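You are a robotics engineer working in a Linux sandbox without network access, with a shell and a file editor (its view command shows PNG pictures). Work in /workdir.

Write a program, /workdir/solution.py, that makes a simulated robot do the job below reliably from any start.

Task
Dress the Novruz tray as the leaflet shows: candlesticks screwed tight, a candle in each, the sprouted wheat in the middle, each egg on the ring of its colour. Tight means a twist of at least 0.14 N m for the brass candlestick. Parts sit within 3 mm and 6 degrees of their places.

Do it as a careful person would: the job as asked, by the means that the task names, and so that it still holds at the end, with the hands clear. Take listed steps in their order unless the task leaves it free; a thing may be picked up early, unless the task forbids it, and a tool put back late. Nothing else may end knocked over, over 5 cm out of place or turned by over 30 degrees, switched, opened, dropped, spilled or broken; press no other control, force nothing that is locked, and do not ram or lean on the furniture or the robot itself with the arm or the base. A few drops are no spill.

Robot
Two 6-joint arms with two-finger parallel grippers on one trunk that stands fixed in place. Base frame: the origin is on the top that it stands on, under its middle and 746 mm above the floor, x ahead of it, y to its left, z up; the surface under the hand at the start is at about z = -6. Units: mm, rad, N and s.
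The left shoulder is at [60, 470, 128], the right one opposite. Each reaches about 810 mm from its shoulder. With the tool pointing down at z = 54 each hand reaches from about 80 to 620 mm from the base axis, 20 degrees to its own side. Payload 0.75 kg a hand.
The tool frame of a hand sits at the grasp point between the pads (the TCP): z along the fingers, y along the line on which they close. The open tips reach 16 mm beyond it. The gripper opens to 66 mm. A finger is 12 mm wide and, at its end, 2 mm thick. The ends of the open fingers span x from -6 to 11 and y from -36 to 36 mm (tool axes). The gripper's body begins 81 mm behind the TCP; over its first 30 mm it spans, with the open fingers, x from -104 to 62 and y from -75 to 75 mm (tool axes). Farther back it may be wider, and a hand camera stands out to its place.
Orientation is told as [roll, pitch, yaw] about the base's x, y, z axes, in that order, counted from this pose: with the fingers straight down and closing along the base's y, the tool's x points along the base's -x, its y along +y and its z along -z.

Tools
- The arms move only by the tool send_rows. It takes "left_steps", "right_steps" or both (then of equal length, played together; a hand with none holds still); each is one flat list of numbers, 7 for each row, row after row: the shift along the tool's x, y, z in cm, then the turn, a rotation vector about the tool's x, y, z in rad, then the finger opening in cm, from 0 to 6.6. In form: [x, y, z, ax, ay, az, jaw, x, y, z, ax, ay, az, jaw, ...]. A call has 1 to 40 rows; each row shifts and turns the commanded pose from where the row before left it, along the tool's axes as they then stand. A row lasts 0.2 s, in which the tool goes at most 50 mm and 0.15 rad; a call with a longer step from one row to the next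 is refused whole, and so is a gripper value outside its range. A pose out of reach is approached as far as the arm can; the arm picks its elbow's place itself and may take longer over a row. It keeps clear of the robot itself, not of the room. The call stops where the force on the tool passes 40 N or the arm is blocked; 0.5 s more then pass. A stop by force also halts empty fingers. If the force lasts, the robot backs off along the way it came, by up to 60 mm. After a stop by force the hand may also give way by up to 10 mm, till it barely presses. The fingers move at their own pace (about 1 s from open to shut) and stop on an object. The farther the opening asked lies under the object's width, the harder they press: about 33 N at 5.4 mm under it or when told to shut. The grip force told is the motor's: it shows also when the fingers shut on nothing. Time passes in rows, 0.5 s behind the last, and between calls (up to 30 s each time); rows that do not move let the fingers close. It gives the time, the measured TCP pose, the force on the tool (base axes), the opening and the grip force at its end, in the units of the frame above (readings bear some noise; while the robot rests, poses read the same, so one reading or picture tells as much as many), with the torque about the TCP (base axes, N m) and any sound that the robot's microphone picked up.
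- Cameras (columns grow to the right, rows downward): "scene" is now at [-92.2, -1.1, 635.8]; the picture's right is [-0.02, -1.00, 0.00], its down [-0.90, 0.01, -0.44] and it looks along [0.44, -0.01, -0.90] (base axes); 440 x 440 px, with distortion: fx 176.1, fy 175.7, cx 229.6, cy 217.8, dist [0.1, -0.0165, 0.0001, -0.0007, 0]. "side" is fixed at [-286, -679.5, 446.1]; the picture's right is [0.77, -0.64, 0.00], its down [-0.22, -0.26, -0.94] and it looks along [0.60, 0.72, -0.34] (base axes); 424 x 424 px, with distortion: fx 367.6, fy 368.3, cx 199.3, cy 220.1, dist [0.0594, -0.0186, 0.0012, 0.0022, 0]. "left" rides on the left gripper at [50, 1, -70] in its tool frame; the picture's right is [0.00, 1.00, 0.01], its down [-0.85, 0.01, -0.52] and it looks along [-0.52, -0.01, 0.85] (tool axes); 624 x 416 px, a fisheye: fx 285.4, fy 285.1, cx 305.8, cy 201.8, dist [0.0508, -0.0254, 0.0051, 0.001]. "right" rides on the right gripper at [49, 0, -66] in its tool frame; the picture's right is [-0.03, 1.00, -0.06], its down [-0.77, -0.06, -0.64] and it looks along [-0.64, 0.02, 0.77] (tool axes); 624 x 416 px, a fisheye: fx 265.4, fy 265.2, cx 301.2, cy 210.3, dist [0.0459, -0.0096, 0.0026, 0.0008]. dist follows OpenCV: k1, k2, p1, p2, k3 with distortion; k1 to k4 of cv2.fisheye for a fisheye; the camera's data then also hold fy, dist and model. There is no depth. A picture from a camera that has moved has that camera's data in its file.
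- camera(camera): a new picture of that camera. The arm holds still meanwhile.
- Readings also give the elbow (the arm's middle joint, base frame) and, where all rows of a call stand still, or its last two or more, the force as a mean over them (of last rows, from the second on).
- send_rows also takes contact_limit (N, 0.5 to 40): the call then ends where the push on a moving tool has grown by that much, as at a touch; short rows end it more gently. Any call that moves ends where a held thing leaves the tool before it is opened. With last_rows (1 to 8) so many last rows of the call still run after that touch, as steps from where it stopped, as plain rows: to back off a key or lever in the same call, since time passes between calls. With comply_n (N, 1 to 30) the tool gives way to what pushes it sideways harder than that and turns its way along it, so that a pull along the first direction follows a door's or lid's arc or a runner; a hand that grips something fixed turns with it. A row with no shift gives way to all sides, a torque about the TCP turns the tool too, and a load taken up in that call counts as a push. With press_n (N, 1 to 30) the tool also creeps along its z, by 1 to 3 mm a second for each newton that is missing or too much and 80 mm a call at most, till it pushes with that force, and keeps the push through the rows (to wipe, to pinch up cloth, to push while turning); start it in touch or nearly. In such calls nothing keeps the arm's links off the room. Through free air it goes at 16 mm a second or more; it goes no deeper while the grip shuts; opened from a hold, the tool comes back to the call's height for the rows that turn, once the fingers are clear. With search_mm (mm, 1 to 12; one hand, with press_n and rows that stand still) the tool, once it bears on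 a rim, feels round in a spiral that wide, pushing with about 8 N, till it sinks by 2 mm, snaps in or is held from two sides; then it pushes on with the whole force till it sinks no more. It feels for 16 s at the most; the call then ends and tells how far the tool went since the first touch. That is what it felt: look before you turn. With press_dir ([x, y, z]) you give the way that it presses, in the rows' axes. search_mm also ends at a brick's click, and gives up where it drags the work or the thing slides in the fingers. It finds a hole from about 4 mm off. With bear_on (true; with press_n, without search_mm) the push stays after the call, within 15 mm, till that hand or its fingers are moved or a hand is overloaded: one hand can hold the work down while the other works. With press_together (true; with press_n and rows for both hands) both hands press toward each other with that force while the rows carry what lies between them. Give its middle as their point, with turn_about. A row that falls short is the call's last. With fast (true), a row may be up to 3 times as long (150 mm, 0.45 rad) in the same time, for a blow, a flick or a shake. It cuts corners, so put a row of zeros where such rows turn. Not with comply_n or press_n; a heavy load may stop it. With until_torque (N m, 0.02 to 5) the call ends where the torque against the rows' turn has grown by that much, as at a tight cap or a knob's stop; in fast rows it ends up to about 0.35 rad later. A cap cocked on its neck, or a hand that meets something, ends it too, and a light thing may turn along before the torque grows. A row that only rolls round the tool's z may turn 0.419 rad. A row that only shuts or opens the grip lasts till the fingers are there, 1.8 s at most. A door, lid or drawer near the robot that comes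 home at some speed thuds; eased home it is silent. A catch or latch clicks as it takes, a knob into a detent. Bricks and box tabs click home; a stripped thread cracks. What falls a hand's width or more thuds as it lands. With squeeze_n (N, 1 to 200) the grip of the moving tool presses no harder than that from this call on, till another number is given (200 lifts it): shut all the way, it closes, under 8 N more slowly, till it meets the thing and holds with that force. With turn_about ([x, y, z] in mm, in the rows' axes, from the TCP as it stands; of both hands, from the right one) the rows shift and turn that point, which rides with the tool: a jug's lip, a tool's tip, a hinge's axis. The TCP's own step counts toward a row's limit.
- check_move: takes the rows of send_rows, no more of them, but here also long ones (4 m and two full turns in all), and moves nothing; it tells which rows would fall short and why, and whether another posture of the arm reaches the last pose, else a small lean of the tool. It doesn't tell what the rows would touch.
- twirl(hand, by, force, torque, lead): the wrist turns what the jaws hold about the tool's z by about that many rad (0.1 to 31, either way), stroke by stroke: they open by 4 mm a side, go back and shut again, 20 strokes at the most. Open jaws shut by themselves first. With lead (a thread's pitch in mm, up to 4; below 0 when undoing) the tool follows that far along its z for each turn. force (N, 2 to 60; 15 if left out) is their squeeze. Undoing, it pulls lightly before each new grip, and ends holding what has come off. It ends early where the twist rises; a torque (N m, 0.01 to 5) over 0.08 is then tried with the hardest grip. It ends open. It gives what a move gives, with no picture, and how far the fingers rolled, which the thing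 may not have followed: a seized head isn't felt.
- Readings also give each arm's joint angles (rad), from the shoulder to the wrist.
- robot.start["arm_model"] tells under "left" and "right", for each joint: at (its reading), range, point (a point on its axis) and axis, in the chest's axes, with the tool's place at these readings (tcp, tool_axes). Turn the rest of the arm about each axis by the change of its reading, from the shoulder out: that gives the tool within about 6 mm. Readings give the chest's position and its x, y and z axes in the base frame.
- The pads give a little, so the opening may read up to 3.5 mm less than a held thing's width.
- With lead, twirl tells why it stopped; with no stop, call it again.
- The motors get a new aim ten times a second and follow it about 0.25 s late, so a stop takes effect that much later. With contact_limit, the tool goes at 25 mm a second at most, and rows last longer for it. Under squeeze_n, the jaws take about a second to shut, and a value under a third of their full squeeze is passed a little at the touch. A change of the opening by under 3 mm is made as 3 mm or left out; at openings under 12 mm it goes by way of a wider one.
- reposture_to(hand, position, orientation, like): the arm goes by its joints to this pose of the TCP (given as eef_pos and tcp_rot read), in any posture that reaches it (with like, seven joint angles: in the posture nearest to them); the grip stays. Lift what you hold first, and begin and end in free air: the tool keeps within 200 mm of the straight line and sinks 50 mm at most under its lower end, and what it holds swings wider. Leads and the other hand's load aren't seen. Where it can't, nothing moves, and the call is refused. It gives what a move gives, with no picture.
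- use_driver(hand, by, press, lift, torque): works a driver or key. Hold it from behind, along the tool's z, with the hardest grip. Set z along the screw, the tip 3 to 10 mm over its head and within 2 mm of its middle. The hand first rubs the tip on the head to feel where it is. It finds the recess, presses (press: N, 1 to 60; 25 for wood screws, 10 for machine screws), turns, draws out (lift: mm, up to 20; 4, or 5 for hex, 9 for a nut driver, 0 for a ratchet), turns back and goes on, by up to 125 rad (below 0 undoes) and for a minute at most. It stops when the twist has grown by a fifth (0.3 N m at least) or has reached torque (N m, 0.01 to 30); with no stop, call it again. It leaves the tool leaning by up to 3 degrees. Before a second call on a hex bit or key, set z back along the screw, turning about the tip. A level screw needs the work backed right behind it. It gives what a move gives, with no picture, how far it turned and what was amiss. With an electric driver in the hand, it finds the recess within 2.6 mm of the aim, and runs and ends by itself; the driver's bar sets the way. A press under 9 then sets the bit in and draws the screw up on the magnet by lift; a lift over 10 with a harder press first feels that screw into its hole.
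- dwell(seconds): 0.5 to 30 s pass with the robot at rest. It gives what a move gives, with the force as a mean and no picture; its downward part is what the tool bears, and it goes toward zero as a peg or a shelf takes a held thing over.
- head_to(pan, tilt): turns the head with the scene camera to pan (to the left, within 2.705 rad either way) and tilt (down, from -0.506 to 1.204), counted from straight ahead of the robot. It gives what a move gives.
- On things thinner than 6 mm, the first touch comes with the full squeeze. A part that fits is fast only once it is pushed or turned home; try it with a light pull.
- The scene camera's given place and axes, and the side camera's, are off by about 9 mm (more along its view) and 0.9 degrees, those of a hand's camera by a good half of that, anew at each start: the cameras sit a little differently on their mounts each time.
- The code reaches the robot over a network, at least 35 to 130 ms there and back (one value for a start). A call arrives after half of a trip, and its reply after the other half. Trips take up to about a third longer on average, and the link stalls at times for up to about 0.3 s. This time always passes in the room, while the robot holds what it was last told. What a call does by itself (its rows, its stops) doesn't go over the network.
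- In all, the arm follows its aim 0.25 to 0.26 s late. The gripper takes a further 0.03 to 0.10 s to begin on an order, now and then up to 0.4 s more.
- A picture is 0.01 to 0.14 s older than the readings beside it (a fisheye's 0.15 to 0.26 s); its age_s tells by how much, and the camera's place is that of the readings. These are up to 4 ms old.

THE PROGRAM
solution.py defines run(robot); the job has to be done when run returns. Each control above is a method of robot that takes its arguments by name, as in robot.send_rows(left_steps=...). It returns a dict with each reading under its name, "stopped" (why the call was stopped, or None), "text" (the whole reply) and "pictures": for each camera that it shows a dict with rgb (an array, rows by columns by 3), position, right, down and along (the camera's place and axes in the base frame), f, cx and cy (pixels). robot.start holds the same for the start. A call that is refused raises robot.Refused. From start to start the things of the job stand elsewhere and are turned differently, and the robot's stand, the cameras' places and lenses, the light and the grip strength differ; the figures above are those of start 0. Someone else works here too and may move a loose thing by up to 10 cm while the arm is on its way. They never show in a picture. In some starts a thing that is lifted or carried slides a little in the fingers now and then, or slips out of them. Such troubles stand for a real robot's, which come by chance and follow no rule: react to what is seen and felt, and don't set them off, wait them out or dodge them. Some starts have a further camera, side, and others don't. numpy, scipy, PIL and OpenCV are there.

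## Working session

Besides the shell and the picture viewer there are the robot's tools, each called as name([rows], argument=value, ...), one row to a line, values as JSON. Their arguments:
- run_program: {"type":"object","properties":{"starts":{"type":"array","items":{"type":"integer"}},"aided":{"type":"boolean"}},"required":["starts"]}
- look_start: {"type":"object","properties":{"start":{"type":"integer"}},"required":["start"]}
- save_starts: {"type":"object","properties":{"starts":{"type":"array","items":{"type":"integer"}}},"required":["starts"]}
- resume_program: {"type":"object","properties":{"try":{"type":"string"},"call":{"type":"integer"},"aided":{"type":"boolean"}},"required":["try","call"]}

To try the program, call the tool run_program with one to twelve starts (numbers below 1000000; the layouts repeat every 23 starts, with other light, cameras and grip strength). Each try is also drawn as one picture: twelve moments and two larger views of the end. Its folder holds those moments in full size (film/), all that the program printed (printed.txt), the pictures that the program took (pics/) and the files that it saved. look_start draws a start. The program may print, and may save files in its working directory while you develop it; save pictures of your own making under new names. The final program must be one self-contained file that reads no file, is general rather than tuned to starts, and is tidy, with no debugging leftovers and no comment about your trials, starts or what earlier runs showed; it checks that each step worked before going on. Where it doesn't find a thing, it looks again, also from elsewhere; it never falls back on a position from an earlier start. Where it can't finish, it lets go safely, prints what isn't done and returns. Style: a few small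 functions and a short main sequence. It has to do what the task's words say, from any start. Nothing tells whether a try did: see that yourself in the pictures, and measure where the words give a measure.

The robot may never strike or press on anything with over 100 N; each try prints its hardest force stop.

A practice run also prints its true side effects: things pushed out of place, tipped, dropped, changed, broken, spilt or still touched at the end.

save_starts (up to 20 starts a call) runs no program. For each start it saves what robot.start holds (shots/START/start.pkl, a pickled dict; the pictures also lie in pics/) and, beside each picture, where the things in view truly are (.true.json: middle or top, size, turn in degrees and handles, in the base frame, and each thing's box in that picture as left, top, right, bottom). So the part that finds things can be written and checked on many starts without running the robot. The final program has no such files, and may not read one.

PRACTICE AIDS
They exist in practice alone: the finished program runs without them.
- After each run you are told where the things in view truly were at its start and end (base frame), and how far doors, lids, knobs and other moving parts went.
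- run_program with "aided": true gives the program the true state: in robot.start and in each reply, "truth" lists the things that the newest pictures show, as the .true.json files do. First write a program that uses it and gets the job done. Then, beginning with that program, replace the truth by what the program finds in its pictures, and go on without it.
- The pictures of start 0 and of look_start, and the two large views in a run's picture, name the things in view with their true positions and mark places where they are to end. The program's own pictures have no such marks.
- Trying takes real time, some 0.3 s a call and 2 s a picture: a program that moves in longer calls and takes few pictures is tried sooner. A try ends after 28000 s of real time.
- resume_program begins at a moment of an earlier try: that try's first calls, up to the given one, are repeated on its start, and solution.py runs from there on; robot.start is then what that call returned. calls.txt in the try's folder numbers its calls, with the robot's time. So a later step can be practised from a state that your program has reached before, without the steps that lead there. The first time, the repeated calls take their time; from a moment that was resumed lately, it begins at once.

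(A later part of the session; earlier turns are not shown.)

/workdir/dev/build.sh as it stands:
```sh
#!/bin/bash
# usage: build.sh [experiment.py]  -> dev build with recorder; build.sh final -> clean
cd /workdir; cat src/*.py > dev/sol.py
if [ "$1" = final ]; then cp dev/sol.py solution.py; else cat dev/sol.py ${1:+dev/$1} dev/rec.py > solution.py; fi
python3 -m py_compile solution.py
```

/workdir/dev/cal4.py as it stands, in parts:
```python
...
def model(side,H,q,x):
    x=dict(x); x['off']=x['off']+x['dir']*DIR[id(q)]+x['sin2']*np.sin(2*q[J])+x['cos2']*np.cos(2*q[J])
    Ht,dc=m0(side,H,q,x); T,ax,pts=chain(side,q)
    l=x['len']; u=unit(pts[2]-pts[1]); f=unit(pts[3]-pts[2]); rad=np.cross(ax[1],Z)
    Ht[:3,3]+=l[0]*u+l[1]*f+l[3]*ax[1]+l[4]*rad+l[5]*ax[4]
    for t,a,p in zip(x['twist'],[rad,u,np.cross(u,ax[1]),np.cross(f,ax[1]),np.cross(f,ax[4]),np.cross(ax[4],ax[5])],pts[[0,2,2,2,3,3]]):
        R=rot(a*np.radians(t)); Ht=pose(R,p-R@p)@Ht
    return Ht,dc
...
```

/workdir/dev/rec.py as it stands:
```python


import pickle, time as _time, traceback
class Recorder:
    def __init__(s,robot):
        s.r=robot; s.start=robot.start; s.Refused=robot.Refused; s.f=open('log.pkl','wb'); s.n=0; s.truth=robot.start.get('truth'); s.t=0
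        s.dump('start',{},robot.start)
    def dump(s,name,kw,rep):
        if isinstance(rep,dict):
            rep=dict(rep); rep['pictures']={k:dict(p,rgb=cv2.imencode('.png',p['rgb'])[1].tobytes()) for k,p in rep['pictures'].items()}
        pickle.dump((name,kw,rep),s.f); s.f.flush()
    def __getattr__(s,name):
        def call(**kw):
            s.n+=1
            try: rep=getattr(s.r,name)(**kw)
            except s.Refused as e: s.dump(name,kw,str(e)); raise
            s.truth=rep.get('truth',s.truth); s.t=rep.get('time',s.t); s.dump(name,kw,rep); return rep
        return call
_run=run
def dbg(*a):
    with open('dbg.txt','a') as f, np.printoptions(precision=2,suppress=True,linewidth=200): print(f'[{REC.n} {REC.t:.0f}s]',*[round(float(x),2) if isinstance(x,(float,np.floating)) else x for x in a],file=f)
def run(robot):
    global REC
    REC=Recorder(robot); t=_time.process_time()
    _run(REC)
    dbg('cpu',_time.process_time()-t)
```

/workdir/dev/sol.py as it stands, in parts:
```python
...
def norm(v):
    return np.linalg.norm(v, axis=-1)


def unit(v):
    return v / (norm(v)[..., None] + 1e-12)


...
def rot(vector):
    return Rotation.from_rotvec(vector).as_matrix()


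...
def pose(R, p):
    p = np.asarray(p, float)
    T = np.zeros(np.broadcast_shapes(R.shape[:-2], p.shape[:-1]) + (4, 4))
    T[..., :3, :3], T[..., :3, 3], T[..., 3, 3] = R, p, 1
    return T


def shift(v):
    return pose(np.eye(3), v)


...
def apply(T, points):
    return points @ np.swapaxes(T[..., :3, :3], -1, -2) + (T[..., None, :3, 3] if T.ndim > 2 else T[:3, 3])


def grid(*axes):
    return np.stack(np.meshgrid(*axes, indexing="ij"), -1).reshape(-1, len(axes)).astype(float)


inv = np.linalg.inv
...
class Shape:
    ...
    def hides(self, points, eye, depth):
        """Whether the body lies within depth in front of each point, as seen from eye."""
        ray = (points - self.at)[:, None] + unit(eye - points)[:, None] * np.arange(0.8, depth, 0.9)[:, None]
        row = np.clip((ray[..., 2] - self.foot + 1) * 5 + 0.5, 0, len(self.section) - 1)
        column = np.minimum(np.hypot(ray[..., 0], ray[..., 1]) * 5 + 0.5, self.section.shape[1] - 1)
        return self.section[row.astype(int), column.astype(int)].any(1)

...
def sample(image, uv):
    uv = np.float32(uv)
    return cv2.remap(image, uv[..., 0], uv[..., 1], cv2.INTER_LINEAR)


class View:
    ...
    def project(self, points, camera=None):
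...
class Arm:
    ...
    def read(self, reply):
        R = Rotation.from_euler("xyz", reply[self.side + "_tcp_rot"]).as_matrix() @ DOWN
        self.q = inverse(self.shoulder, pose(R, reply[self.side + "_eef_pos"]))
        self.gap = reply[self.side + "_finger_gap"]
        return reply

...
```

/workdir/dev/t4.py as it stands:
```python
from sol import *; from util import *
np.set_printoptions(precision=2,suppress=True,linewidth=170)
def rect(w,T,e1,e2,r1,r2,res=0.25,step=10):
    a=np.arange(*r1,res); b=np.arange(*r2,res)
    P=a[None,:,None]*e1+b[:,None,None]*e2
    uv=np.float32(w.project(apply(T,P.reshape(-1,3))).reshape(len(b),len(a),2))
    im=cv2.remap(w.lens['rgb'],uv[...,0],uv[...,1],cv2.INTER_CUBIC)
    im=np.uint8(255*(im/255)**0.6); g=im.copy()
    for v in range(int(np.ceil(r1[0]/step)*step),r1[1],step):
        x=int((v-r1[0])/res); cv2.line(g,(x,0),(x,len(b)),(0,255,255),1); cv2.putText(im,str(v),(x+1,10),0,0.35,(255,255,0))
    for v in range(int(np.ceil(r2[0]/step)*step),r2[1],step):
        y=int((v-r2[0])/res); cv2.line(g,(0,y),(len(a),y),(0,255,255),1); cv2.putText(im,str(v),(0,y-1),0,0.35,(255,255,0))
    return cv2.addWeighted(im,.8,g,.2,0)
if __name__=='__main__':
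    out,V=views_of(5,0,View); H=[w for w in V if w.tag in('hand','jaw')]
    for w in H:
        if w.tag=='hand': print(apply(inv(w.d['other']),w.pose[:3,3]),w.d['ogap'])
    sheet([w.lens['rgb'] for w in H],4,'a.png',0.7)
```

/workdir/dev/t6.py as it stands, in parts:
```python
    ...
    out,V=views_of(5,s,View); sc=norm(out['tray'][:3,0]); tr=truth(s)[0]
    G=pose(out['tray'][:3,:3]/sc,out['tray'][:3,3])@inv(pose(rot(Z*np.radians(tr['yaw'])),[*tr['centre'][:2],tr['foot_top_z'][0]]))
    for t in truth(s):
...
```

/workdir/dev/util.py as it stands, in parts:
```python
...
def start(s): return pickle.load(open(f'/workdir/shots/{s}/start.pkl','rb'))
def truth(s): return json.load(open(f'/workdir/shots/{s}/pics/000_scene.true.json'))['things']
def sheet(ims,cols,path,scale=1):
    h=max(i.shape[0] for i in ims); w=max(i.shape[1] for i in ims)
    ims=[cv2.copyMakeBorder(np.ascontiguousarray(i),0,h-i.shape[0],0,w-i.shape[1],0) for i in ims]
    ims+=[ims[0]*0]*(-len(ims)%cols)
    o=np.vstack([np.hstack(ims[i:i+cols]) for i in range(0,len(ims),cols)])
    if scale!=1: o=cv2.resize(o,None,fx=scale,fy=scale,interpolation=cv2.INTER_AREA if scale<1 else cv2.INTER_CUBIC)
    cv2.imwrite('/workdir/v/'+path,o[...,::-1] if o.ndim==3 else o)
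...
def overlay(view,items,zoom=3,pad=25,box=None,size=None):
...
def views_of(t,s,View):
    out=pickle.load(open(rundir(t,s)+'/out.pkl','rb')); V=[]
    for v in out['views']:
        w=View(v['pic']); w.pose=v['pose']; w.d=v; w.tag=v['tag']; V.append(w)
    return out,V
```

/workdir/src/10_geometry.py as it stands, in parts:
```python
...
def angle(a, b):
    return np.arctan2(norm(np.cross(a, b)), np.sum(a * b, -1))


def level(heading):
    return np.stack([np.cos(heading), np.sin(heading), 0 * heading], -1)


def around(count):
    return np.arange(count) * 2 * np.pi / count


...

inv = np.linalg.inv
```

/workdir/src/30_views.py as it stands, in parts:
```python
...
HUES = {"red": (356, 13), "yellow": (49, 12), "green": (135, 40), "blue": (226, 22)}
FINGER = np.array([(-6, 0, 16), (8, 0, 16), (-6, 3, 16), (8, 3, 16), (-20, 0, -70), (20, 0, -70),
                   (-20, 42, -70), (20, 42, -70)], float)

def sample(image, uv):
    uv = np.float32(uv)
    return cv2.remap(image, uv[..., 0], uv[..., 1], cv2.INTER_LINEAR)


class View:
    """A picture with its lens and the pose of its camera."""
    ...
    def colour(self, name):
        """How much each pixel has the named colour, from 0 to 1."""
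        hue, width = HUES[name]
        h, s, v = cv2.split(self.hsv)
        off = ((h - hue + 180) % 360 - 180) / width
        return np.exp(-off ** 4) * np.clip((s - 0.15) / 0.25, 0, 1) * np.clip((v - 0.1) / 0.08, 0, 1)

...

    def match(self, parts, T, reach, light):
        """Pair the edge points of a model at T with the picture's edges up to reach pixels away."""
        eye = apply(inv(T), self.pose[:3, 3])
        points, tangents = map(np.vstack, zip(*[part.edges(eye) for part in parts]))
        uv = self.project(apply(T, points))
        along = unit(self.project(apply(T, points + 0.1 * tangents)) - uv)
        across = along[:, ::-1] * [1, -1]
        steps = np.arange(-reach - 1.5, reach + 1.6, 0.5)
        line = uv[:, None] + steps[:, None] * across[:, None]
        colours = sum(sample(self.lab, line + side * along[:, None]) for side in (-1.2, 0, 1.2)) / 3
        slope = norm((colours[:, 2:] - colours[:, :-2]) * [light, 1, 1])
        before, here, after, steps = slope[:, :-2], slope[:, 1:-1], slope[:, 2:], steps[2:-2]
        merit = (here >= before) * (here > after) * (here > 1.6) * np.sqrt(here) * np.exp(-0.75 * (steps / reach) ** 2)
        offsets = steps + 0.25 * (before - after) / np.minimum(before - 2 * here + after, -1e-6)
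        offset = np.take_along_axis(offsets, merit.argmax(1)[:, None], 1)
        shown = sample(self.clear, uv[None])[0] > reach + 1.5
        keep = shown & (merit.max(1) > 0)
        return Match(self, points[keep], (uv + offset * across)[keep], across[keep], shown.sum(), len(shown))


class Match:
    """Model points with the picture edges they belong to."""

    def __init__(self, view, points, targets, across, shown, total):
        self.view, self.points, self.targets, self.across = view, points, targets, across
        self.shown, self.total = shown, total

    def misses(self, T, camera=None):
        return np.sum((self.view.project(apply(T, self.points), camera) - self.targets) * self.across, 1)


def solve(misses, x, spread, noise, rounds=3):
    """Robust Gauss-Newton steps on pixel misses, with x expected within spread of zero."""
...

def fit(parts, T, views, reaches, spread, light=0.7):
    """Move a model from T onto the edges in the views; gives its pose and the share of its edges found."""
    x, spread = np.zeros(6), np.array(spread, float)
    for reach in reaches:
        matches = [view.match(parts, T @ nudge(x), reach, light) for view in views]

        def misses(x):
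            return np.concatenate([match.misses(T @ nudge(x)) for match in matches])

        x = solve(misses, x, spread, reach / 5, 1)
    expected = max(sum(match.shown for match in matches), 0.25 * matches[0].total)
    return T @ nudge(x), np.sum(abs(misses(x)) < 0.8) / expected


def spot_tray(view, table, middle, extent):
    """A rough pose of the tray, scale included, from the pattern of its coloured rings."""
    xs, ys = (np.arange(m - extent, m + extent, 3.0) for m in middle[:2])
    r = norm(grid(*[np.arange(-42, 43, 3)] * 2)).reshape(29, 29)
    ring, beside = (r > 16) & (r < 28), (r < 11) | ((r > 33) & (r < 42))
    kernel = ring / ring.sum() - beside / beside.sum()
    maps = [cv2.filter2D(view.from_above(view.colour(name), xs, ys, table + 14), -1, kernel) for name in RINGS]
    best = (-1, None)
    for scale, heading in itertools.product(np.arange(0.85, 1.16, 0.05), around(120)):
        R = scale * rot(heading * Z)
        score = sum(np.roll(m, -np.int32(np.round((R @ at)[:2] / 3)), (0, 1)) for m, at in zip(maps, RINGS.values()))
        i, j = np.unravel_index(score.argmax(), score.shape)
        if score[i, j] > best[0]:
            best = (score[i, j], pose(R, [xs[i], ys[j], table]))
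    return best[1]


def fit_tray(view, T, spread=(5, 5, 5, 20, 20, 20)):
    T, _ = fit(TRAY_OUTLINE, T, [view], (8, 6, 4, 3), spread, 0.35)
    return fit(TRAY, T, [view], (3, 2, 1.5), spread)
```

View /workdir/v/a.png

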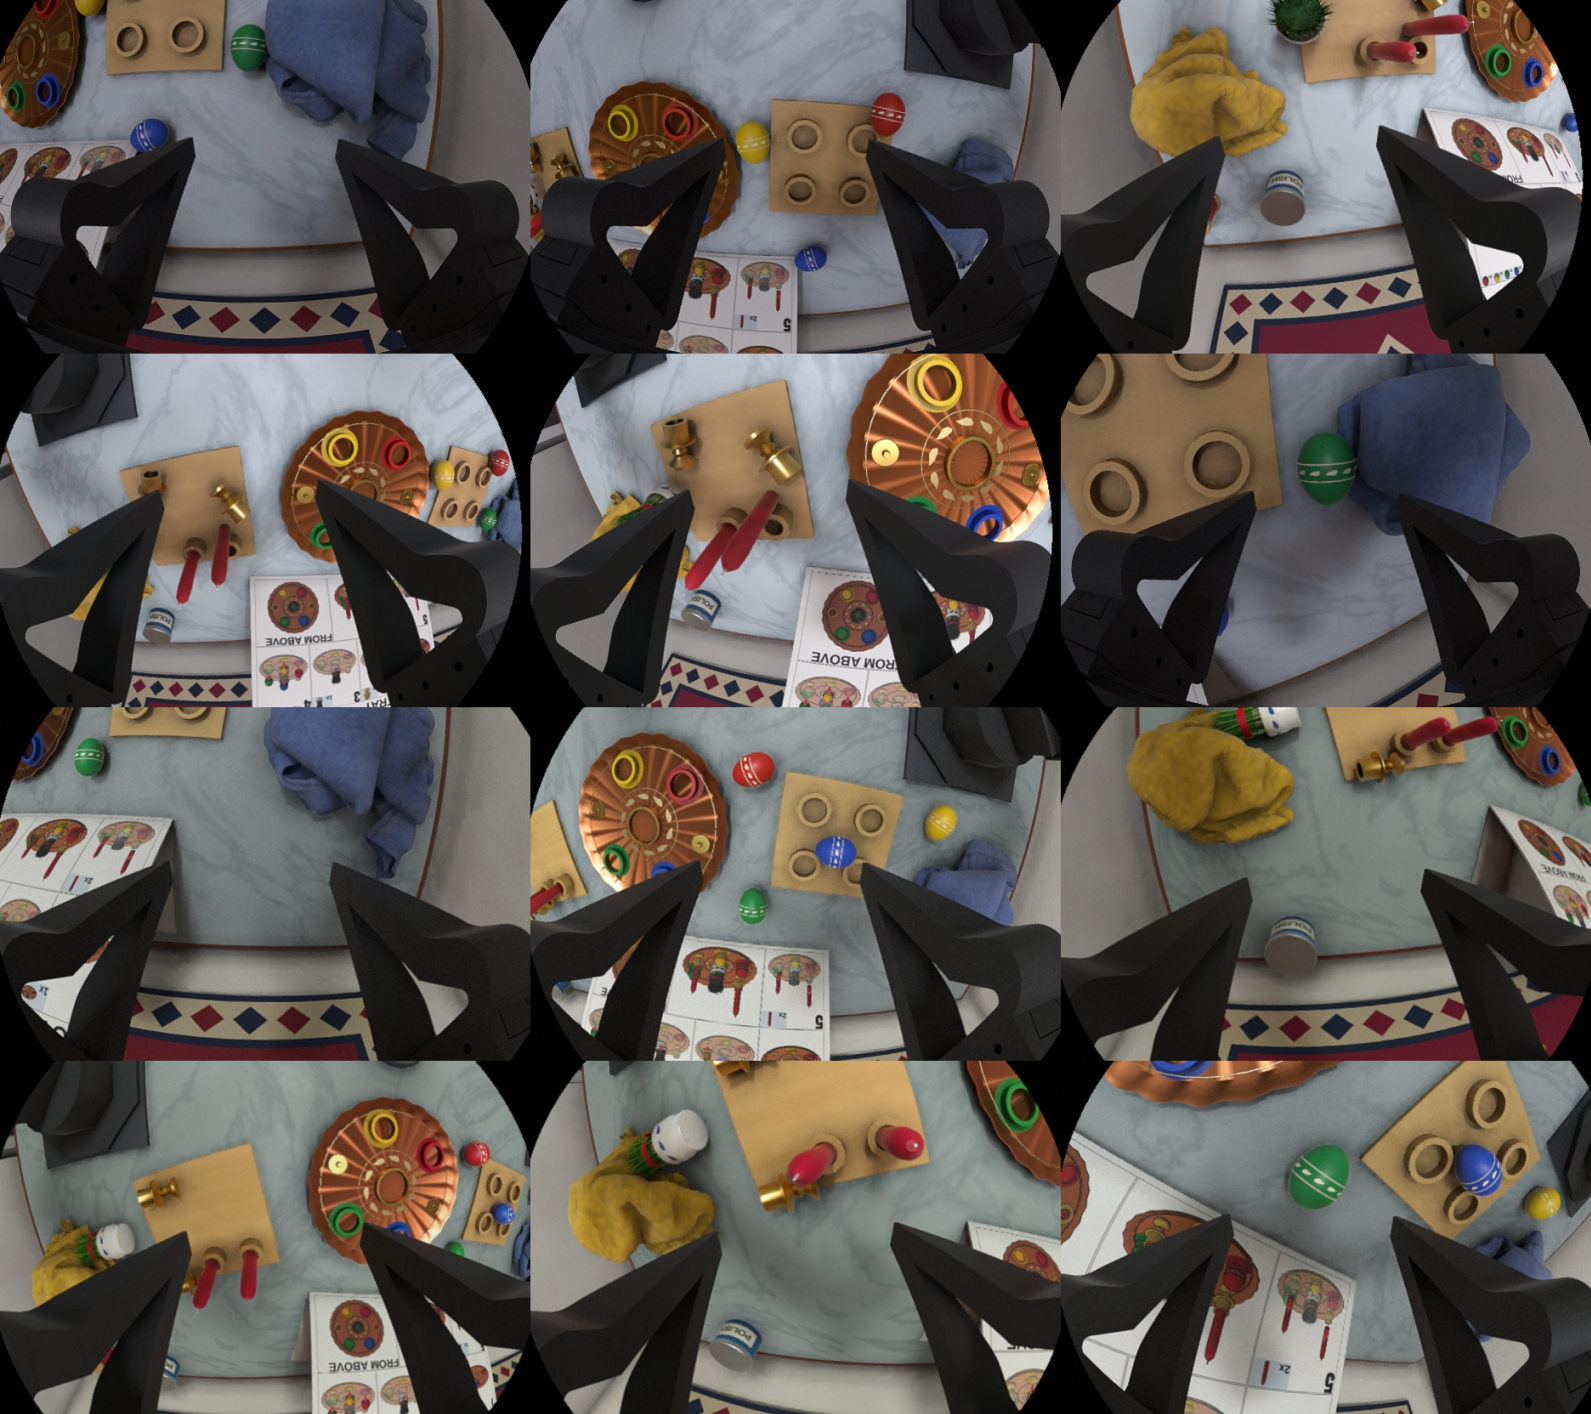

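```bash
cd /workdir; python3 - <<'E'
import json
print(json.dumps(json.load(open('shots/0/pics/000_scene.true.json')))[:2500])
E
cd dev; cat > t9.py <<'E'
from t4 import *
ims=[]
for s in (0,22):
    out,V=views_of(5,s,View); sc=norm(out['tray'][:3,0]); tr=truth(s)[0]
    G=pose(out['tray'][:3,:3]/sc,out['tray'][:3,3])@inv(pose(rot(Z*np.radians(tr['yaw'])),[*tr['centre'][:2],tr['foot_top_z'][0]]))
    for n,zs in (('egg stand',(8,20)),('candle board',(8,34))):
        t=[t for t in truth(s) if t['name']==n][0]
        for z in zs:
            T=G@pose(rot(Z*np.radians(t['yaw']))*sc,[*t['centre'][:2],t['foot_top_z'][0]])@shift([0,0,z])
            a=np.arange(-110,110,.5); P=apply(T,grid(a,a,[0])); acc=0;W=0
            for w in V:
                if w.tag in('scene','hand','jaw'): continue
                uv=w.project(P).reshape(len(a),len(a),2); k=(sample(w.clear,uv)>3)*(unit(w.pose[:3,3]-P)[:,2].reshape(len(a),len(a))**4)
                acc=acc+sample(w.rgb,uv)*k[...,None]; W=W+k
            im=np.ascontiguousarray(np.uint8(255*np.clip(acc/(W[...,None]+1e-6)*1.3,0,1)).transpose(1,0,2))
            for v in range(-100,101,20):
                x=int((v+110)*2); cv2.line(im,(x,0),(x,8),(0,255,255)); cv2.line(im,(0,x),(8,x),(0,255,255)); cv2.putText(im,str(v),(x-8,20),0,.35,(255,0,0)); cv2.putText(im,str(v),(10,x+3),0,.35,(255,0,0))
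                for u in range(-100,101,20): cv2.circle(im,(x,int((u+110)*2)),1,(0,255,255))
            ims.append(im)
sheet(ims,4,'a.png')
E
python3 t9.py
```

```text
{"time_s": 0.0, "things": [{"name": "copper novruz tray", "centre": [317.0, -15.0, 4.0], "size": [283.0, 283.0, 21.0], "yaw": -93.0, "tilt": 0, "foot_top_z": [-6.0, 15.0], "box": [201, 168, 270, 226]}, {"name": "green dyed egg", "centre": [375.0, 382.0, 16.0], "size": [46.0, 46.0, 59.0], "yaw": 86.0, "tilt": 84, "foot_top_z": [-15.0, 47.0], "box": [134, 178, 147, 192]}, {"name": "blue dyed egg", "centre": [486.0, 238.0, 16.0], "size": [46.0, 46.0, 59.0], "yaw": -142.0, "tilt": 84, "foot_top_z": [-15.0, 47.0], "box": [171, 159, 185, 171]}, {"name": "yellow dyed egg", "centre": [271.0, 152.0, 16.0], "size": [46.0, 46.0, 59.0], "yaw": -87.0, "tilt": 85, "foot_top_z": [-19.0, 51.0], "box": [189, 198, 200, 213]}, {"name": "red dyed egg", "centre": [228.0, 331.0, 24.0], "size": [46.0, 46.0, 59.0], "yaw": -118.0, "tilt": 84, "foot_top_z": [-7.0, 55.0], "box": [139, 208, 153, 222]}, {"name": "red novruz candle", "centre": [366.0, -251.0, 68.0], "size": [21.0, 21.0, 132.0], "yaw": -176.0, "tilt": 0, "foot_top_z": [2.0, 134.0], "box": [287, 160, 302, 186]}, {"name": "red novruz candle", "centre": [400.0, -307.0, 68.0], "size": [21.0, 21.0, 132.0], "yaw": 104.0, "tilt": 0, "foot_top_z": [2.0, 134.0], "box": [301, 152, 316, 176]}, {"name": "pot of sprouted wheat", "centre": [359.0, -399.0, 54.0], "size": [59.0, 59.0, 105.0], "yaw": 2.0, "tilt": 0, "foot_top_z": [2.0, 107.0], "box": [319, 159, 349, 189]}, {"name": "brass candlestick", "centre": [308.0, -233.0, 23.0], "size": [44.0, 44.0, 58.0], "yaw": -143.0, "tilt": 81, "foot_top_z": [-3.0, 50.0], "box": [281, 185, 298, 200]}, {"name": "brass candlestick", "centre":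 [278.0, -351.0, 23.0], "size": [44.0, 44.0, 58.0], "yaw": -14.0, "tilt": 81, "foot_top_z": [-3.0, 50.0], "box": [315, 189, 328, 206]}, {"name": "egg stand", "centre": [309.0, 261.0, 4.0], "size": [178.0, 178.0, 21.0], "yaw": -93.0, "tilt": 0, "foot_top_z": [-6.0, 15.0], "box": [146, 182, 193, 220]}, {"name": "candle board", "centre": [337.0, -307.0, 12.0], "size": [199.0, 199.0, 36.0], "yaw": -85.0, "tilt": 0, "foot_top_z": [-6.0, 29.0], "box": [275, 168, 337, 213]}, {"name": "leaflet", "centre": [588.0, 3.0, 126.0], "size": [420.0, 193.0, 265.0], "yaw": -91.0, "tilt": 0, "foot_top_z": [-6.0, 259.0], "box": [168, 76, 287, 166]}, {"name": "blue jeans", "centre": [380.0, 513.0, 28.0], "corners": [[426.0, 415.0, 35.0], [545.0, 590.0, 18.0], [293.0, 608.0, -4.0], [264.0, 495.0, 3.0]], "top_z": 91.0, "own_corners": [[546.0, 578.0, 17.0], [400.0, 615.0, 20.0], [
```

View /workdir/v/a.png

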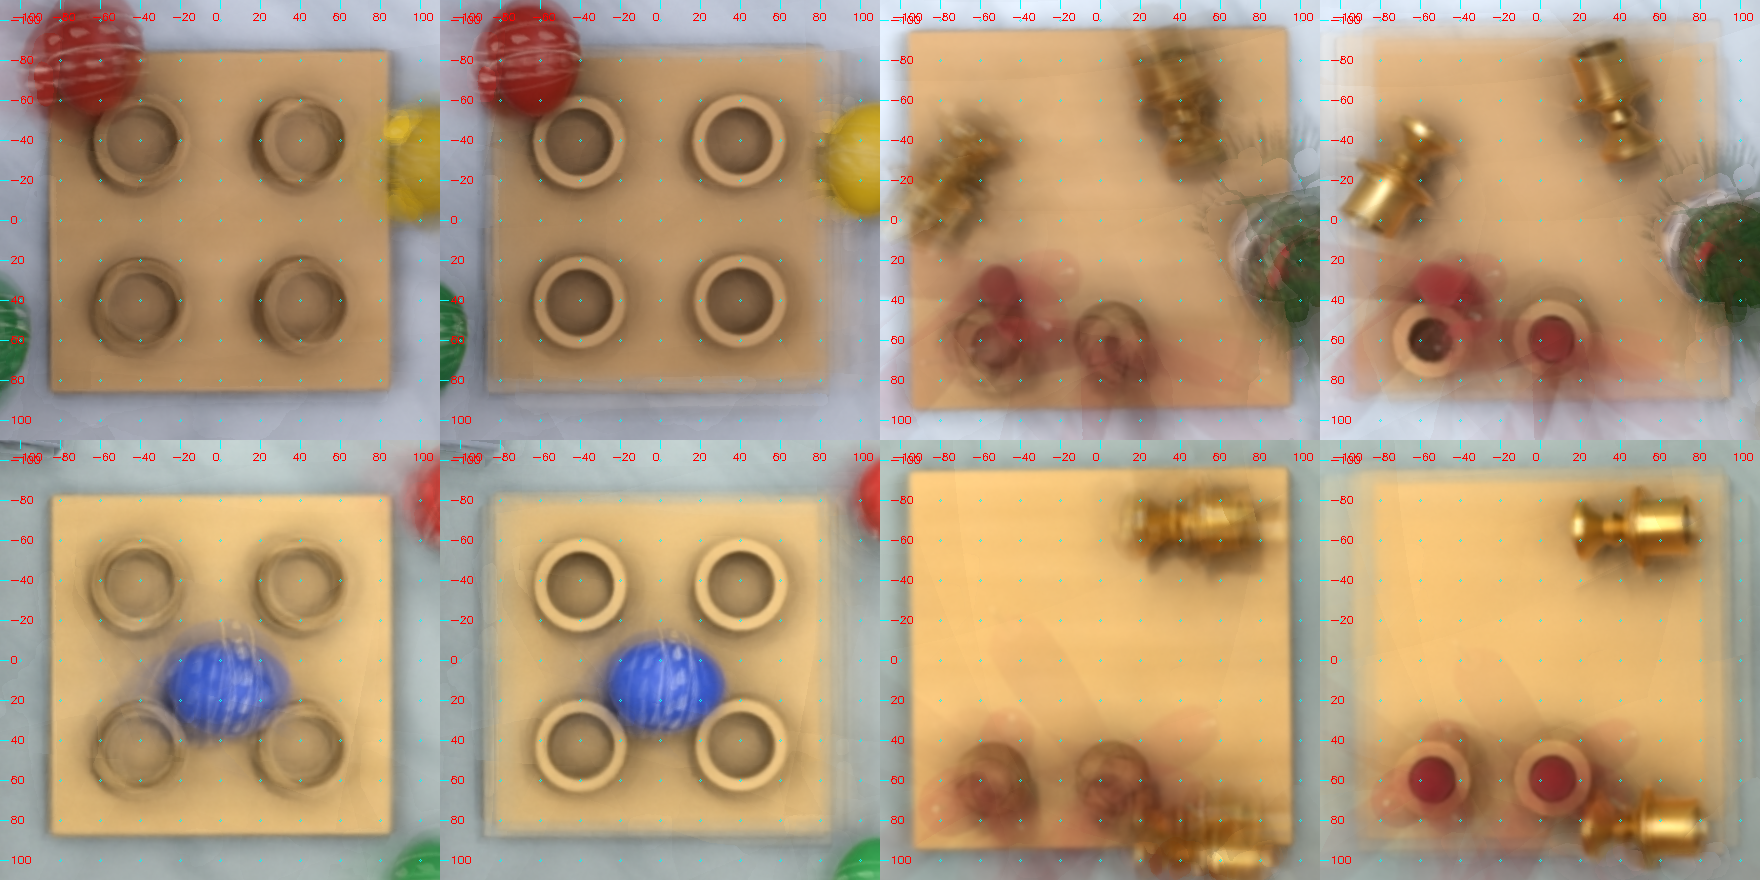

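```bash
cd /workdir; cat > src/20_shapes.py <<'E'


# ---------------------------------------------------------------- shapes


def trace(line, step):
    """Evenly spaced points and tangents along a polyline."""
    line = np.array(line, float)
    run = np.r_[0, np.cumsum(norm(np.diff(line, axis=0)))]
    at = np.arange(step / 2, run[-1], step)
    return blend(at, run, line), unit(np.diff(line, axis=0))[np.searchsorted(run, at) - 1]


def revolve(points, count):
    return (points[:, None, :1] * level(around(count)) + points[:, None, 1:] * Z).reshape(-1, 3)


def circles(rims):
    return np.vstack([np.zeros((0, 3))] + [revolve(np.array([rim]), int(12 + 1.3 * rim[0])) for rim in rims])


class Shape:
    """A body of revolution at nominal size: its (radius, height) profile, sharp rims and painted stripes."""

    def __init__(self, profile, rims=(), at=(0, 0, 0), limbs=(-99, 99), stripes=()):
        self.profile, self.at = np.array(profile, float), np.array(at, float)
        self.radius, self.top = self.profile.max(0)
        self.foot = self.profile[:, 1].min()
        points, tangents = trace(profile, 1.2)
        side = (abs(tangents[:, 0]) < 0.999) & (points[:, 1] > limbs[0]) & (points[:, 1] < limbs[1])
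        self.skin, self.normals = revolve(points[side], 96), revolve(tangents[side, ::-1] * [1, -1], 96)
        self.cloud, self.rims, self.stripes = circles(trace(profile, 3)[0]) + at, circles(rims), circles(stripes)
        self.section = np.zeros((int((self.top - self.foot + 3) * 5), int((self.radius + 2) * 5)), np.uint8)
        cv2.fillPoly(self.section, [np.int32(np.round((self.profile - [0, self.foot - 1]) * 5))], 1)
        self.section = cv2.erode(self.section, np.ones((5, 5))) > 0

    def hides(self, points, eye, depth):
        """Whether the body lies within depth in front of each point, as seen from eye."""
        ray = points[:, None] + unit(eye - points)[:, None] * np.arange(0.8, depth, 0.9)[:, None]
        row = np.clip((ray[..., 2] - self.foot + 1) * 5 + 0.5, 0, len(self.section) - 1)
        column = np.minimum(np.hypot(ray[..., 0], ray[..., 1]) * 5 + 0.5, self.section.shape[1] - 1)
        return self.section[row.astype(int), column.astype(int)].any(1)

    def edges(self, eye):
        """Points and tangents of the edges that show from eye, and which of them lie on stripes."""
        eye = eye - self.at
        sight = unit(eye - self.skin)
        limb = abs(np.sum(sight * self.normals, 1)) < 0.033
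        stripes = self.stripes[angle(self.stripes * [1, 1, 0.6], eye - self.stripes) < 1.25]
        points = np.vstack([stripes, self.rims, self.skin[limb]])
        tangents = np.vstack([np.cross(Z, stripes), np.cross(Z, self.rims), np.cross(sight[limb], self.normals[limb])])
        shown = ~self.hides(points, eye, min(4 * (self.top - self.foot), 50))
        return points[shown] + self.at, unit(tangents[shown]), np.flatnonzero(shown) < len(stripes)


class Panel:
    """A flat rectangle, given by a corner and its two sides."""

    def __init__(self, corner, first, second, shows=True):
        corners = corner + np.array([(0, 0), (1, 0), (1, 1), (0, 1), (0, 0)]) @ [first, second]
        self.points, self.tangents = (part[:len(part) * shows] for part in trace(corners, norm(np.array(first)) / 40))
        self.cloud = corner + grid(*[np.linspace(0, 1, int(norm(np.array(side)) / 3)) for side in (first, second)]) @ [first, second]

    def edges(self, eye):
        return self.points, self.tangents, np.zeros(len(self.points), bool)


class Model:
    """What a thing looks like: its parts, and the ways it rests as (tilt in degrees, height of its origin)."""

    def __init__(self, parts, rests=()):
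        self.parts, self.rests, self.cloud = parts, rests, np.vstack([part.cloud for part in parts])

    def edges(self, eye):
        return map(np.concatenate, zip(*[part.edges(eye) for part in self.parts]))


def tube(inner, outer, foot, top, at, rims=()):
    profile = [(inner, foot), (outer, foot), (outer, top), (inner, top), (inner, foot)]
    return Shape(profile, [*profile[2:4], *rims], at, (0, 0))


def egg_profile():
    t = np.linspace(np.pi, 0, 41)
    radius = np.sin(t) * (1 - 0.12 * np.cos(t))
    return np.c_[22 * radius / radius.max(), 28 * np.cos(t)]


TRAY_FLOOR, TRAY_RADIUS, STUD_SEAT, STUD_TOP, RING_TOP = 8.8, 135.0, 10.4, 17.4, 20.0
RINGS = {"green": (50, 75, 0), "blue": (-50, 75, 0), "red": (-50, -75, 0), "yellow": (50, -75, 0)}
STUDS = [(95.5, 0, 0), (-95.5, 0, 0)]
FLANGE = [(16.7, 8.6), (21.8, 8.6), (21.8, RING_TOP), (16.7, RING_TOP), (16.7, 8.6)]
STUD = [(0, STUD_SEAT), (2.8, STUD_SEAT), (2.8, STUD_TOP), (0, STUD_TOP)]
TRAY_OUTLINE = Model([Shape(FLANGE, [(28.9, 8.6)], at, (0, 0)) for at in RINGS.values()]
                     + [Shape(STUD, [(14.8, STUD_SEAT)], at, (0, 0)) for at in STUDS])
TRAY = Model([tube(16.7, 21.8, 8.6, RING_TOP, at, [(28.9, 8.6), (21.8, 8.6), (16.7, 9)]) for at in RINGS.values()]
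             + [Shape(STUD, [(14.8, STUD_SEAT), STUD[2]], at, (0, 0)) for at in STUDS]
             + [tube(26.3, 29.9, TRAY_FLOOR, 17.7, (0, 0, 0)),
                Shape([(0, 0), (TRAY_RADIUS, 0), (TRAY_RADIUS, TRAY_FLOOR), (0, TRAY_FLOOR)], limbs=(0, 0))])
NESTS = grid([-40, 40], [-40, 40], [0])
HOLDERS = [(-55, 60, 0), (5, 60, 0)]
STAND = Model([Panel((-85, -85, 0), 170 * X, 170 * Y)] + [tube(16.7, 23, 0, 12, at) for at in NESTS], [(0, 8)])
BOARD = Model([Panel((-95, -95, 0), 190 * X, 190 * Y)] + [tube(11.5, 19, 0, 26, at) for at in HOLDERS], [(0, 8)])
LEAFLET = Model([Panel((0, -210, 0), 420 * Y, (-96, 0, -265)), Panel((0, -210, 0), 420 * Y, (96, 0, -265), False)], [(0, 265)])
EGG = Model([Shape(egg_profile(), stripes=[(21.9, -6), (20.9, 6)])], [(92, 25), (0, 39)])
STICK = Model([Shape([(0, -27.5), (15.5, -27.5), (15.5, -24), (6, -14.5), (8.3, -9), (8.3, -8), (6.5, -4), (9, -1), (13, 2),
                      (21, 3.2), (21, 4.8), (14, 5.2), (14, 25.5), (15, 27.5), (10.5, 27.5), (10.5, 7.5), (0, 7.5)],
                     [(15.5, -27.5), (21, 4), (15, 27.5), (10.5, 27.5)])], [(81, 19), (65, 19), (96, 19), (0, 32)])
POT = Model([Shape([(0, -50), (24, -50), (24.5, -38), (28, -27), (28, -8), (22.3, -8), (22.3, 23), (27, 48), (0, 50)],
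                   [(24, -50), (28, -8), (22.3, 13), (22.3, 23)], limbs=(-50, -8))], [(92, 28), (0, 56)])
CANDLE = Model([Shape([(0, -62.8), (10, -62.8), (10, 45), (3, 57), (0, 57)], [(10, -62.8)])], [(0, 71), (90, 14)])
E
python3 - <<'E'
import re
p='/workdir/src/10_geometry.py'; s=open(p).read()
s=s.replace('''inv = np.linalg.inv''','''def blend(at, marks, values):
    return np.stack([np.interp(at, marks, column) for column in np.transpose(values)], -1)


def size(T):
    return norm(T[:3, 0])


inv = np.linalg.inv''')
open(p,'w').write(s)
p='/workdir/src/30_views.py'; s=open(p).read()
a=s.index('FINGER ='); b=s.index('def sample')
s=s[:a]+'\n\n'+s[b:]
a=s.index('    def match('); b=s.index('class Match')
s=s[:a]+'''    def match(self, model, T, reach, light):
        """Pair the edge points of a model at T with the picture's edges up to reach pixels away."""
        points, tangents, striped = model.edges(apply(inv(T), self.pose[:3, 3]))
        uv = self.project(apply(T, points))
        along = unit(self.project(apply(T, points + 0.1 * tangents)) - uv)
        across = along[:, ::-1] * [1, -1]
        steps = np.arange(-reach - 2.5, reach + 2.6, 0.5)
        line = uv[:, None] + steps[:, None] * across[:, None]
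        colours = sum(sample(self.lab, line + side * along[:, None]) for side in (-1.2, 0, 1.2)) / 3
        white = colours[..., 0] - norm(colours[..., 1:])
        strength = np.where(striped[:, None], white[:, 3:-3] - (white[:, 6:] + white[:, :-6]) / 2,
                            norm((colours[:, 4:-2] - colours[:, 2:-4]) * [light, 1, 1]))
        before, here, after, steps = strength[:, :-2], strength[:, 1:-1], strength[:, 2:], steps[4:-4]
        peak = (here >= before) & (here > after) & (here > 1.6)
        merit = np.sqrt(peak * abs(here)) * np.exp(-0.75 * (steps / reach) ** 2)
        offsets = steps + 0.25 * (before - after) / np.minimum(before - 2 * here + after, -1e-6)
        offset = np.take_along_axis(offsets, merit.argmax(1)[:, None], 1)
        shown = sample(self.clear, uv[None])[0] > reach + 1.5
        keep = shown & peak.any(1)
        return Match(self, points[keep], (uv + offset * across)[keep], across[keep], shown.sum(), len(shown))


'''+s[b:]
s=s.replace('def fit(parts,','def fit(model,').replace('view.match(parts,','view.match(model,').replace("x = solve(misses, x, spread, reach / 5, 1)","x = solve(misses, x, spread, reach / 5, 1)")
s=s.replace('''def spot_tray(''','''def evidence(views, colour, xs, ys, z):
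    """Maps of the level plane at height z, averaged over the views: edges by doubled direction, and a colour."""
    total, weight = 0, 0.1
    points = grid(xs, ys, [z]).reshape(len(xs), len(ys), 3)
    for view in views:
        uv = view.project(points)
        lab = sample(view.lab, uv) * np.float32([0.6, 1, 1])
        slope = cv2.Sobel(lab, -1, 0, 1) + 1j * cv2.Sobel(lab, -1, 1, 0)
        edge = np.sum(slope ** 2, -1) / (np.sum(abs(slope) ** 2, -1) + 300)
        tint = sample(view.colour(colour), uv) if colour else 0 * edge.real
        share = (sample(view.clear, uv) > 3) * unit(view.pose[:3, 3] - points)[..., 2].clip(0) ** (4 if len(views) > 1 else 0)
        total, weight = total + share * np.array([edge.real, edge.imag, tint]), weight + share
    return np.float32(total / weight)


def stencil(model, R, cell):
    """What a model turned by R should look like in the evidence maps."""
    points, tangents, striped = model.edges(inv(R) @ (400 * Z))
    points, tangents, cloud = points @ R.T, unit(tangents @ R.T), model.cloud @ R.T
    near = abs(points[:, 2]) < 25
    half = int(abs(cloud[:, :2]).max() / cell) + 6
    edge, body = np.zeros((2 * half + 1,) * 2, complex), np.zeros((2 * half + 1,) * 2, bool)
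    np.add.at(edge, tuple(np.int32(points[near, :2].T / cell + half + 0.5)), -(tangents[near] @ [1, 1j, 0]) ** 2)
    body[tuple(np.int32(cloud[:, :2].T / cell + half + 0.5))] = True
    edge, body = ndimage.gaussian_filter(edge, 0.8) / max(near.sum(), 1), ndimage.binary_closing(body, iterations=2)
    beside = ndimage.binary_dilation(body, iterations=5) & ~ndimage.binary_dilation(body, iterations=2)
    return np.float32([edge.real, edge.imag, body / body.sum() - 0.7 * beside / beside.sum()])


def spot(model, colour, views, floor, extent, headings, cell=2.0, count=6):
    """Likely poses of a model that rests within extent of the origin of floor, whose scale it takes."""
    xs, ys = (np.arange(m - e, m + e, cell) for m, e in zip(floor[:2, 3], extent))
    found, maps = [], {}
    for tilt, height in model.rests:
        z = floor[2, 3] + size(floor) * height
        if z not in maps:
            maps[z] = evidence(views, colour, xs, ys, z)
        for heading in headings[:None if tilt or len(model.parts) > 1 else 1]:
            R = size(floor) * rot(heading * Z) @ rot(np.radians(tilt) * Y)
            score = sum(cv2.filter2D(m, -1, k, borderType=cv2.BORDER_CONSTANT) for m, k in zip(maps[z], stencil(model, R, cell)))
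            peaks = (score == cv2.dilate(score, np.ones((9, 9)))) & (score > max(0.5 * score.max(), 0.02))
            found += [(score[i, j], pose(R, [xs[i], ys[j], z])) for i, j in np.argwhere(peaks)]
    return sorted(found, key=lambda entry: -entry[0])[:count]


def spot_tray(''')
open(p,'w').write(s)
E
dev/build.sh; cd dev; cat > t10.py <<'E'
from t4 import *
import time
for s in [s for s in range(23) if s!=10]:
    v=View(start(s)['pictures']['scene']); t0=time.time()
    tray,sup=fit_tray(v,spot_tray(v,-5,[290,20],280),(.01,.01,5,20,20,.01)); tr=truth(s); lf=[t for t in tr if t['name']=='leaflet'][0]
    H=spot(LEAFLET,None,[v],shift([tray[0,3]+310,40,-5]),(220,480),np.radians(np.arange(-15,16,1.5)),4.,12)
    F=[fit(LEAFLET,T,[v],(4,3,2,2),(1,1,5,20,20,8)) for sc,T in H]; k=np.argmax([f[1] for f in F]); T,q=F[k]
    print(s,tray[:2,3]-tr[0]['centre'][:2],round(sup,2),'|',k,round(H[0][0],2),round(q,2),T[:3,3]-lf['centre']-132.5*Z,round(np.degrees(np.arctan2(T[1,0],T[0,0]))-90-lf['yaw'],1),lf['centre'][0]-tr[0]['centre'][0],round(time.time()-t0,1))
E
python3 t10.py
```

```text
0 [  7.45 -13.95] 0.63 | 3 0.68 0.76 [ 74.24 -15.14  -3.21] 3.1 271.0 0.3
1 [-0.51  7.77] 0.65 | 4 0.43 0.64 [59.6  -5.51 -4.45] -0.4 315.0 0.3
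2 [-15.49  13.78] 0.58 | 3 0.53 0.67 [40.49  4.97 -1.81] -0.8 259.0 0.3
3 [11.89 -3.89] 0.65 | 0 0.52 0.61 [108.02  -1.72  -4.9 ] -2.0 303.0 0.3
4 [-7.4   0.83] 0.65 | 11 0.47 0.62 [53.24 -1.08 -4.8 ] -0.3 289.0 0.3
5 [-17.36  16.7 ] 0.66 | 1 0.61 0.67 [30.06 29.85  1.66] -0.5 315.0 0.3
6 [16.42 -1.18] 0.69 | 1 0.6 0.65 [ 91.39 -16.09  -7.97] -1.6 279.0 0.3
7 [15.73 -5.18] 0.68 | 11 0.57 0.68 [85.78 14.76 -9.87] -0.1 267.0 0.3
8 [ 1.36 -2.11] 0.58 | 8 0.38 0.58 [  22.78 -174.74   -9.88] -0.7 276.0 0.3
9 [  9.8  -25.44] 0.57 | 5 0.51 0.79 [ 80.56 -45.    -2.23] 0.0 292.0 0.3
11 [-6.09 -7.53] 0.63 | 0 0.54 0.69 [33.04 -5.3   2.98] 0.8 292.0 0.3
12 [10.13 12.48] 0.57 | 8 0.53 0.68 [84.45 23.28  5.59] -1.5 325.0 0.3
13 [-3.15 12.26] 0.7 | 10 0.49 0.63 [  19.57 -209.72   -5.52] -4.7 368.0 0.3
14 [13.11  8.03] 0.7 | 1 0.49 0.7 [77.38 10.91 -5.09] 0.9 249.0 0.3
15 [7.17 5.94] 0.7 | 3 0.59 0.67 [57.71  6.93 -1.6 ] 1.1 237.0 0.3
16 [6.58 1.1 ] 0.6 | 0 0.47 0.72 [75.53  0.65 -5.29] -0.2 301.0 0.3
17 [3.06 0.28] 0.63 | 8 0.51 0.78 [50.37 21.44  3.27] 2.7 274.0 0.3
18 [17.37 -1.7 ] 0.6 | 2 0.43 0.61 [ 87.79 -14.68   2.06] -0.1 289.0 0.3
19 [14.55 -6.69] 0.61 | 11 0.64 0.83 [86.13 10.98  5.15] 1.9 251.0 0.3
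20 [ -4.53 -11.6 ] 0.61 | 1 0.42 0.65 [40.32 -2.34  2.02] 0.9 257.0 0.3
21 [ 7.03 10.98] 0.68 | 0 0.55 0.71 [76.64 -2.71 -1.3 ] -0.3 285.0 0.3
22 [-5.63 -7.38] 0.7 | 0 0.59 0.46 [  18.35 -119.51    4.15] -0.5 296.0 0.3
```

```bash
cd /workdir/dev; cat > t11.py <<'E'
from t4 import *
ims=[]
for s in (4,22):
    out,V=views_of(5,s,View); sc=norm(out['tray'][:3,0]); tr=truth(s)[0]
    G=pose(out['tray'][:3,:3]/sc,out['tray'][:3,3])@inv(pose(rot(Z*np.radians(tr['yaw'])),[*tr['centre'][:2],tr['foot_top_z'][0]]))
    t=[t for t in truth(s) if t['name']=='leaflet'][0]
    T=G@pose(rot(Z*np.radians(t['yaw']+90)),[*t['centre'][:2],t['foot_top_z'][1]])
    P=np.vstack([trace([(-96,-210,z),(96,-210,z),(96,210,z),(-96,210,z),(-96,-210,z)],12)[0] for z in (0,-265)])
    W=[w for w in V if w.tag=='survey']; 
    for w in (W[0],W[1],W[5]): ims.append(overlay(w,[(w.project(apply(T,P)),(0,255,0))],1,box=[(0,0),(624,416)]))
sheet(ims,3,'a.png',0.85)
E
python3 t11.py
```

```text
(no output)
```

View /workdir/v/a.png

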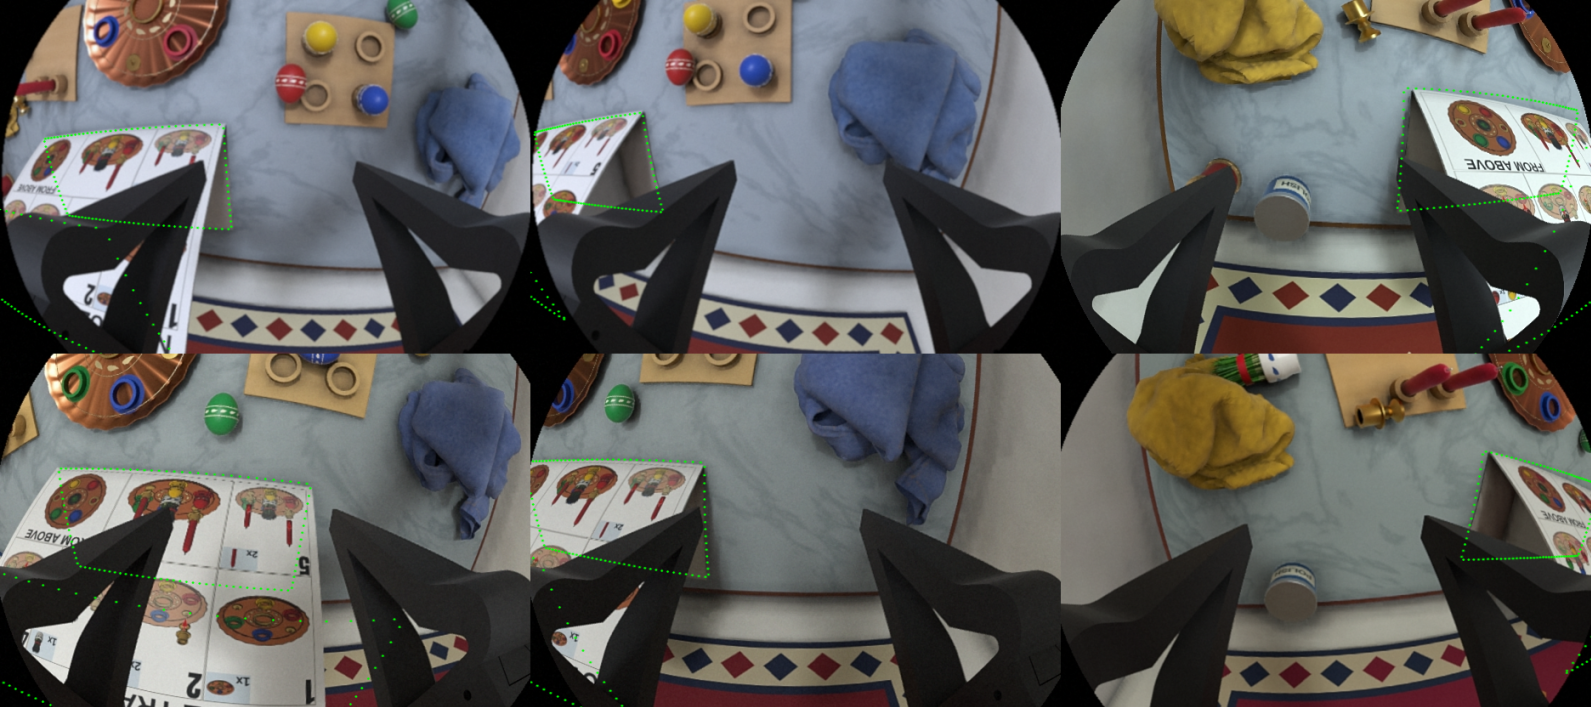

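```bash
cd /workdir/dev; cat > t11.py <<'E'
from t4 import *
for s in (4,22):
    out,V=views_of(5,s,View); sc=norm(out['tray'][:3,0]); tr=truth(s)[0]
    G=pose(out['tray'][:3,:3]/sc,out['tray'][:3,3])@inv(pose(rot(Z*np.radians(tr['yaw'])),[*tr['centre'][:2],tr['foot_top_z'][0]]))
    t=[t for t in truth(s) if t['name']=='leaflet'][0]
    T=G@pose(rot(Z*np.radians(t['yaw']+90)),[*t['centre'][:2],t['foot_top_z'][0]])
    W=[w for w in V if w.tag!='scene']
    print([(d,round(float(fit(Model([Panel((-96,-210,0),420*Y,(d,0,265))]),T,W,(3,2,2),(.01,.01,1,2,2,1))[1]),2)) for d in range(110,190,5)])
E
python3 t11.py
```

```text
[(110, 0.27), (115, 0.27), (120, 0.28), (125, 0.29), (130, 0.32), (135, 0.36), (140, 0.4), (145, 0.37), (150, 0.35), (155, 0.36), (160, 0.32), (165, 0.28), (170, 0.23), (175, 0.23), (180, 0.24), (185, 0.25)]
[(110, 0.33), (115, 0.33), (120, 0.35), (125, 0.35), (130, 0.43), (135, 0.46), (140, 0.51), (145, 0.52), (150, 0.44), (155, 0.41), (160, 0.37), (165, 0.35), (170, 0.36), (175, 0.36), (180, 0.36), (185, 0.36)]
```

```bash
cd /workdir; sed -i 's/(-96, 0, -265)/(-141, 0, -265)/; s/(96, 0, -265)/(52, 0, -265)/' src/20_shapes.py; dev/build.sh; cd dev; sed -i "s/-132.5\*Z/-132.5*Z-45*X/; s/4.,12)/4.,30)/" t10.py; python3 t10.py
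```

```text
0 [  7.45 -13.95] 0.63 | 1 0.69 1.0 [ 7.88 -6.49  7.33] 1.9 271.0 0.4
1 [-0.51  7.77] 0.65 | 23 0.44 0.99 [-1.12  7.12  2.82] -0.8 315.0 0.4
2 [-15.49  13.78] 0.58 | 21 0.53 0.91 [-15.54  17.61   3.61] -0.3 259.0 0.4
3 [11.89 -3.89] 0.65 | 0 0.53 0.66 [53.98 -5.42 -0.93] -2.4 303.0 0.4
4 [-7.4   0.83] 0.65 | 4 0.47 0.99 [-6.28  2.01  3.14] -0.3 289.0 0.4
5 [-17.36  16.7 ] 0.66 | 12 0.61 1.0 [-15.49  17.38   1.48] 0.3 315.0 0.4
6 [16.42 -1.18] 0.69 | 1 0.6 0.78 [ 42.88 -10.87  -6.43] -1.6 279.0 0.4
7 [15.73 -5.18] 0.68 | 0 0.57 1.0 [17.64 -6.53  2.  ] 0.3 267.0 0.4
8 [ 1.36 -2.11] 0.58 | 0 0.39 0.94 [ 7.09  7.01 -6.94] 0.7 276.0 0.4
9 [  9.8  -25.44] 0.57 | 0 0.51 0.81 [ 37.74 -43.91  -3.35] -0.3 292.0 0.4
11 [-6.09 -7.53] 0.63 | 0 0.55 0.96 [-4.1  -4.97 -1.28] 1.0 292.0 0.4
12 [10.13 12.48] 0.57 | 14 0.53 0.72 [40.78 20.71  4.98] -2.3 325.0 0.4
13 [-3.15 12.26] 0.7 | 12 0.5 1.0 [ 0.48 10.7   4.23] -2.0 368.0 0.4
14 [13.11  8.03] 0.7 | 0 0.5 0.81 [33.42 13.08 -5.58] 0.0 249.0 0.5
15 [7.17 5.94] 0.7 | 1 0.59 0.94 [ 9.13 10.15  0.3 ] 0.0 237.0 0.4
16 [6.58 1.1 ] 0.6 | 1 0.47 1.0 [5.26 4.23 6.85] 0.4 301.0 0.4
17 [3.06 0.28] 0.63 | 11 0.51 0.99 [ 6.62 14.32  2.92] 2.3 274.0 0.4
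18 [17.37 -1.7 ] 0.6 | 0 0.43 0.74 [34.29  1.92  6.29] -0.3 289.0 0.4
19 [14.55 -6.69] 0.61 | 4 0.64 0.78 [40.23  7.57  5.67] 0.3 251.0 0.4
20 [ -4.53 -11.6 ] 0.61 | 1 0.42 0.9 [-2.25 -1.59  0.6 ] 0.7 257.0 0.4
21 [ 7.03 10.98] 0.68 | 23 0.55 0.79 [31.74 12.5  -0.33] -1.2 285.0 0.4
22 [-5.63 -7.38] 0.7 | 11 0.59 1.0 [ 0.1  -8.81 -6.27] -0.5 296.0 0.4
```

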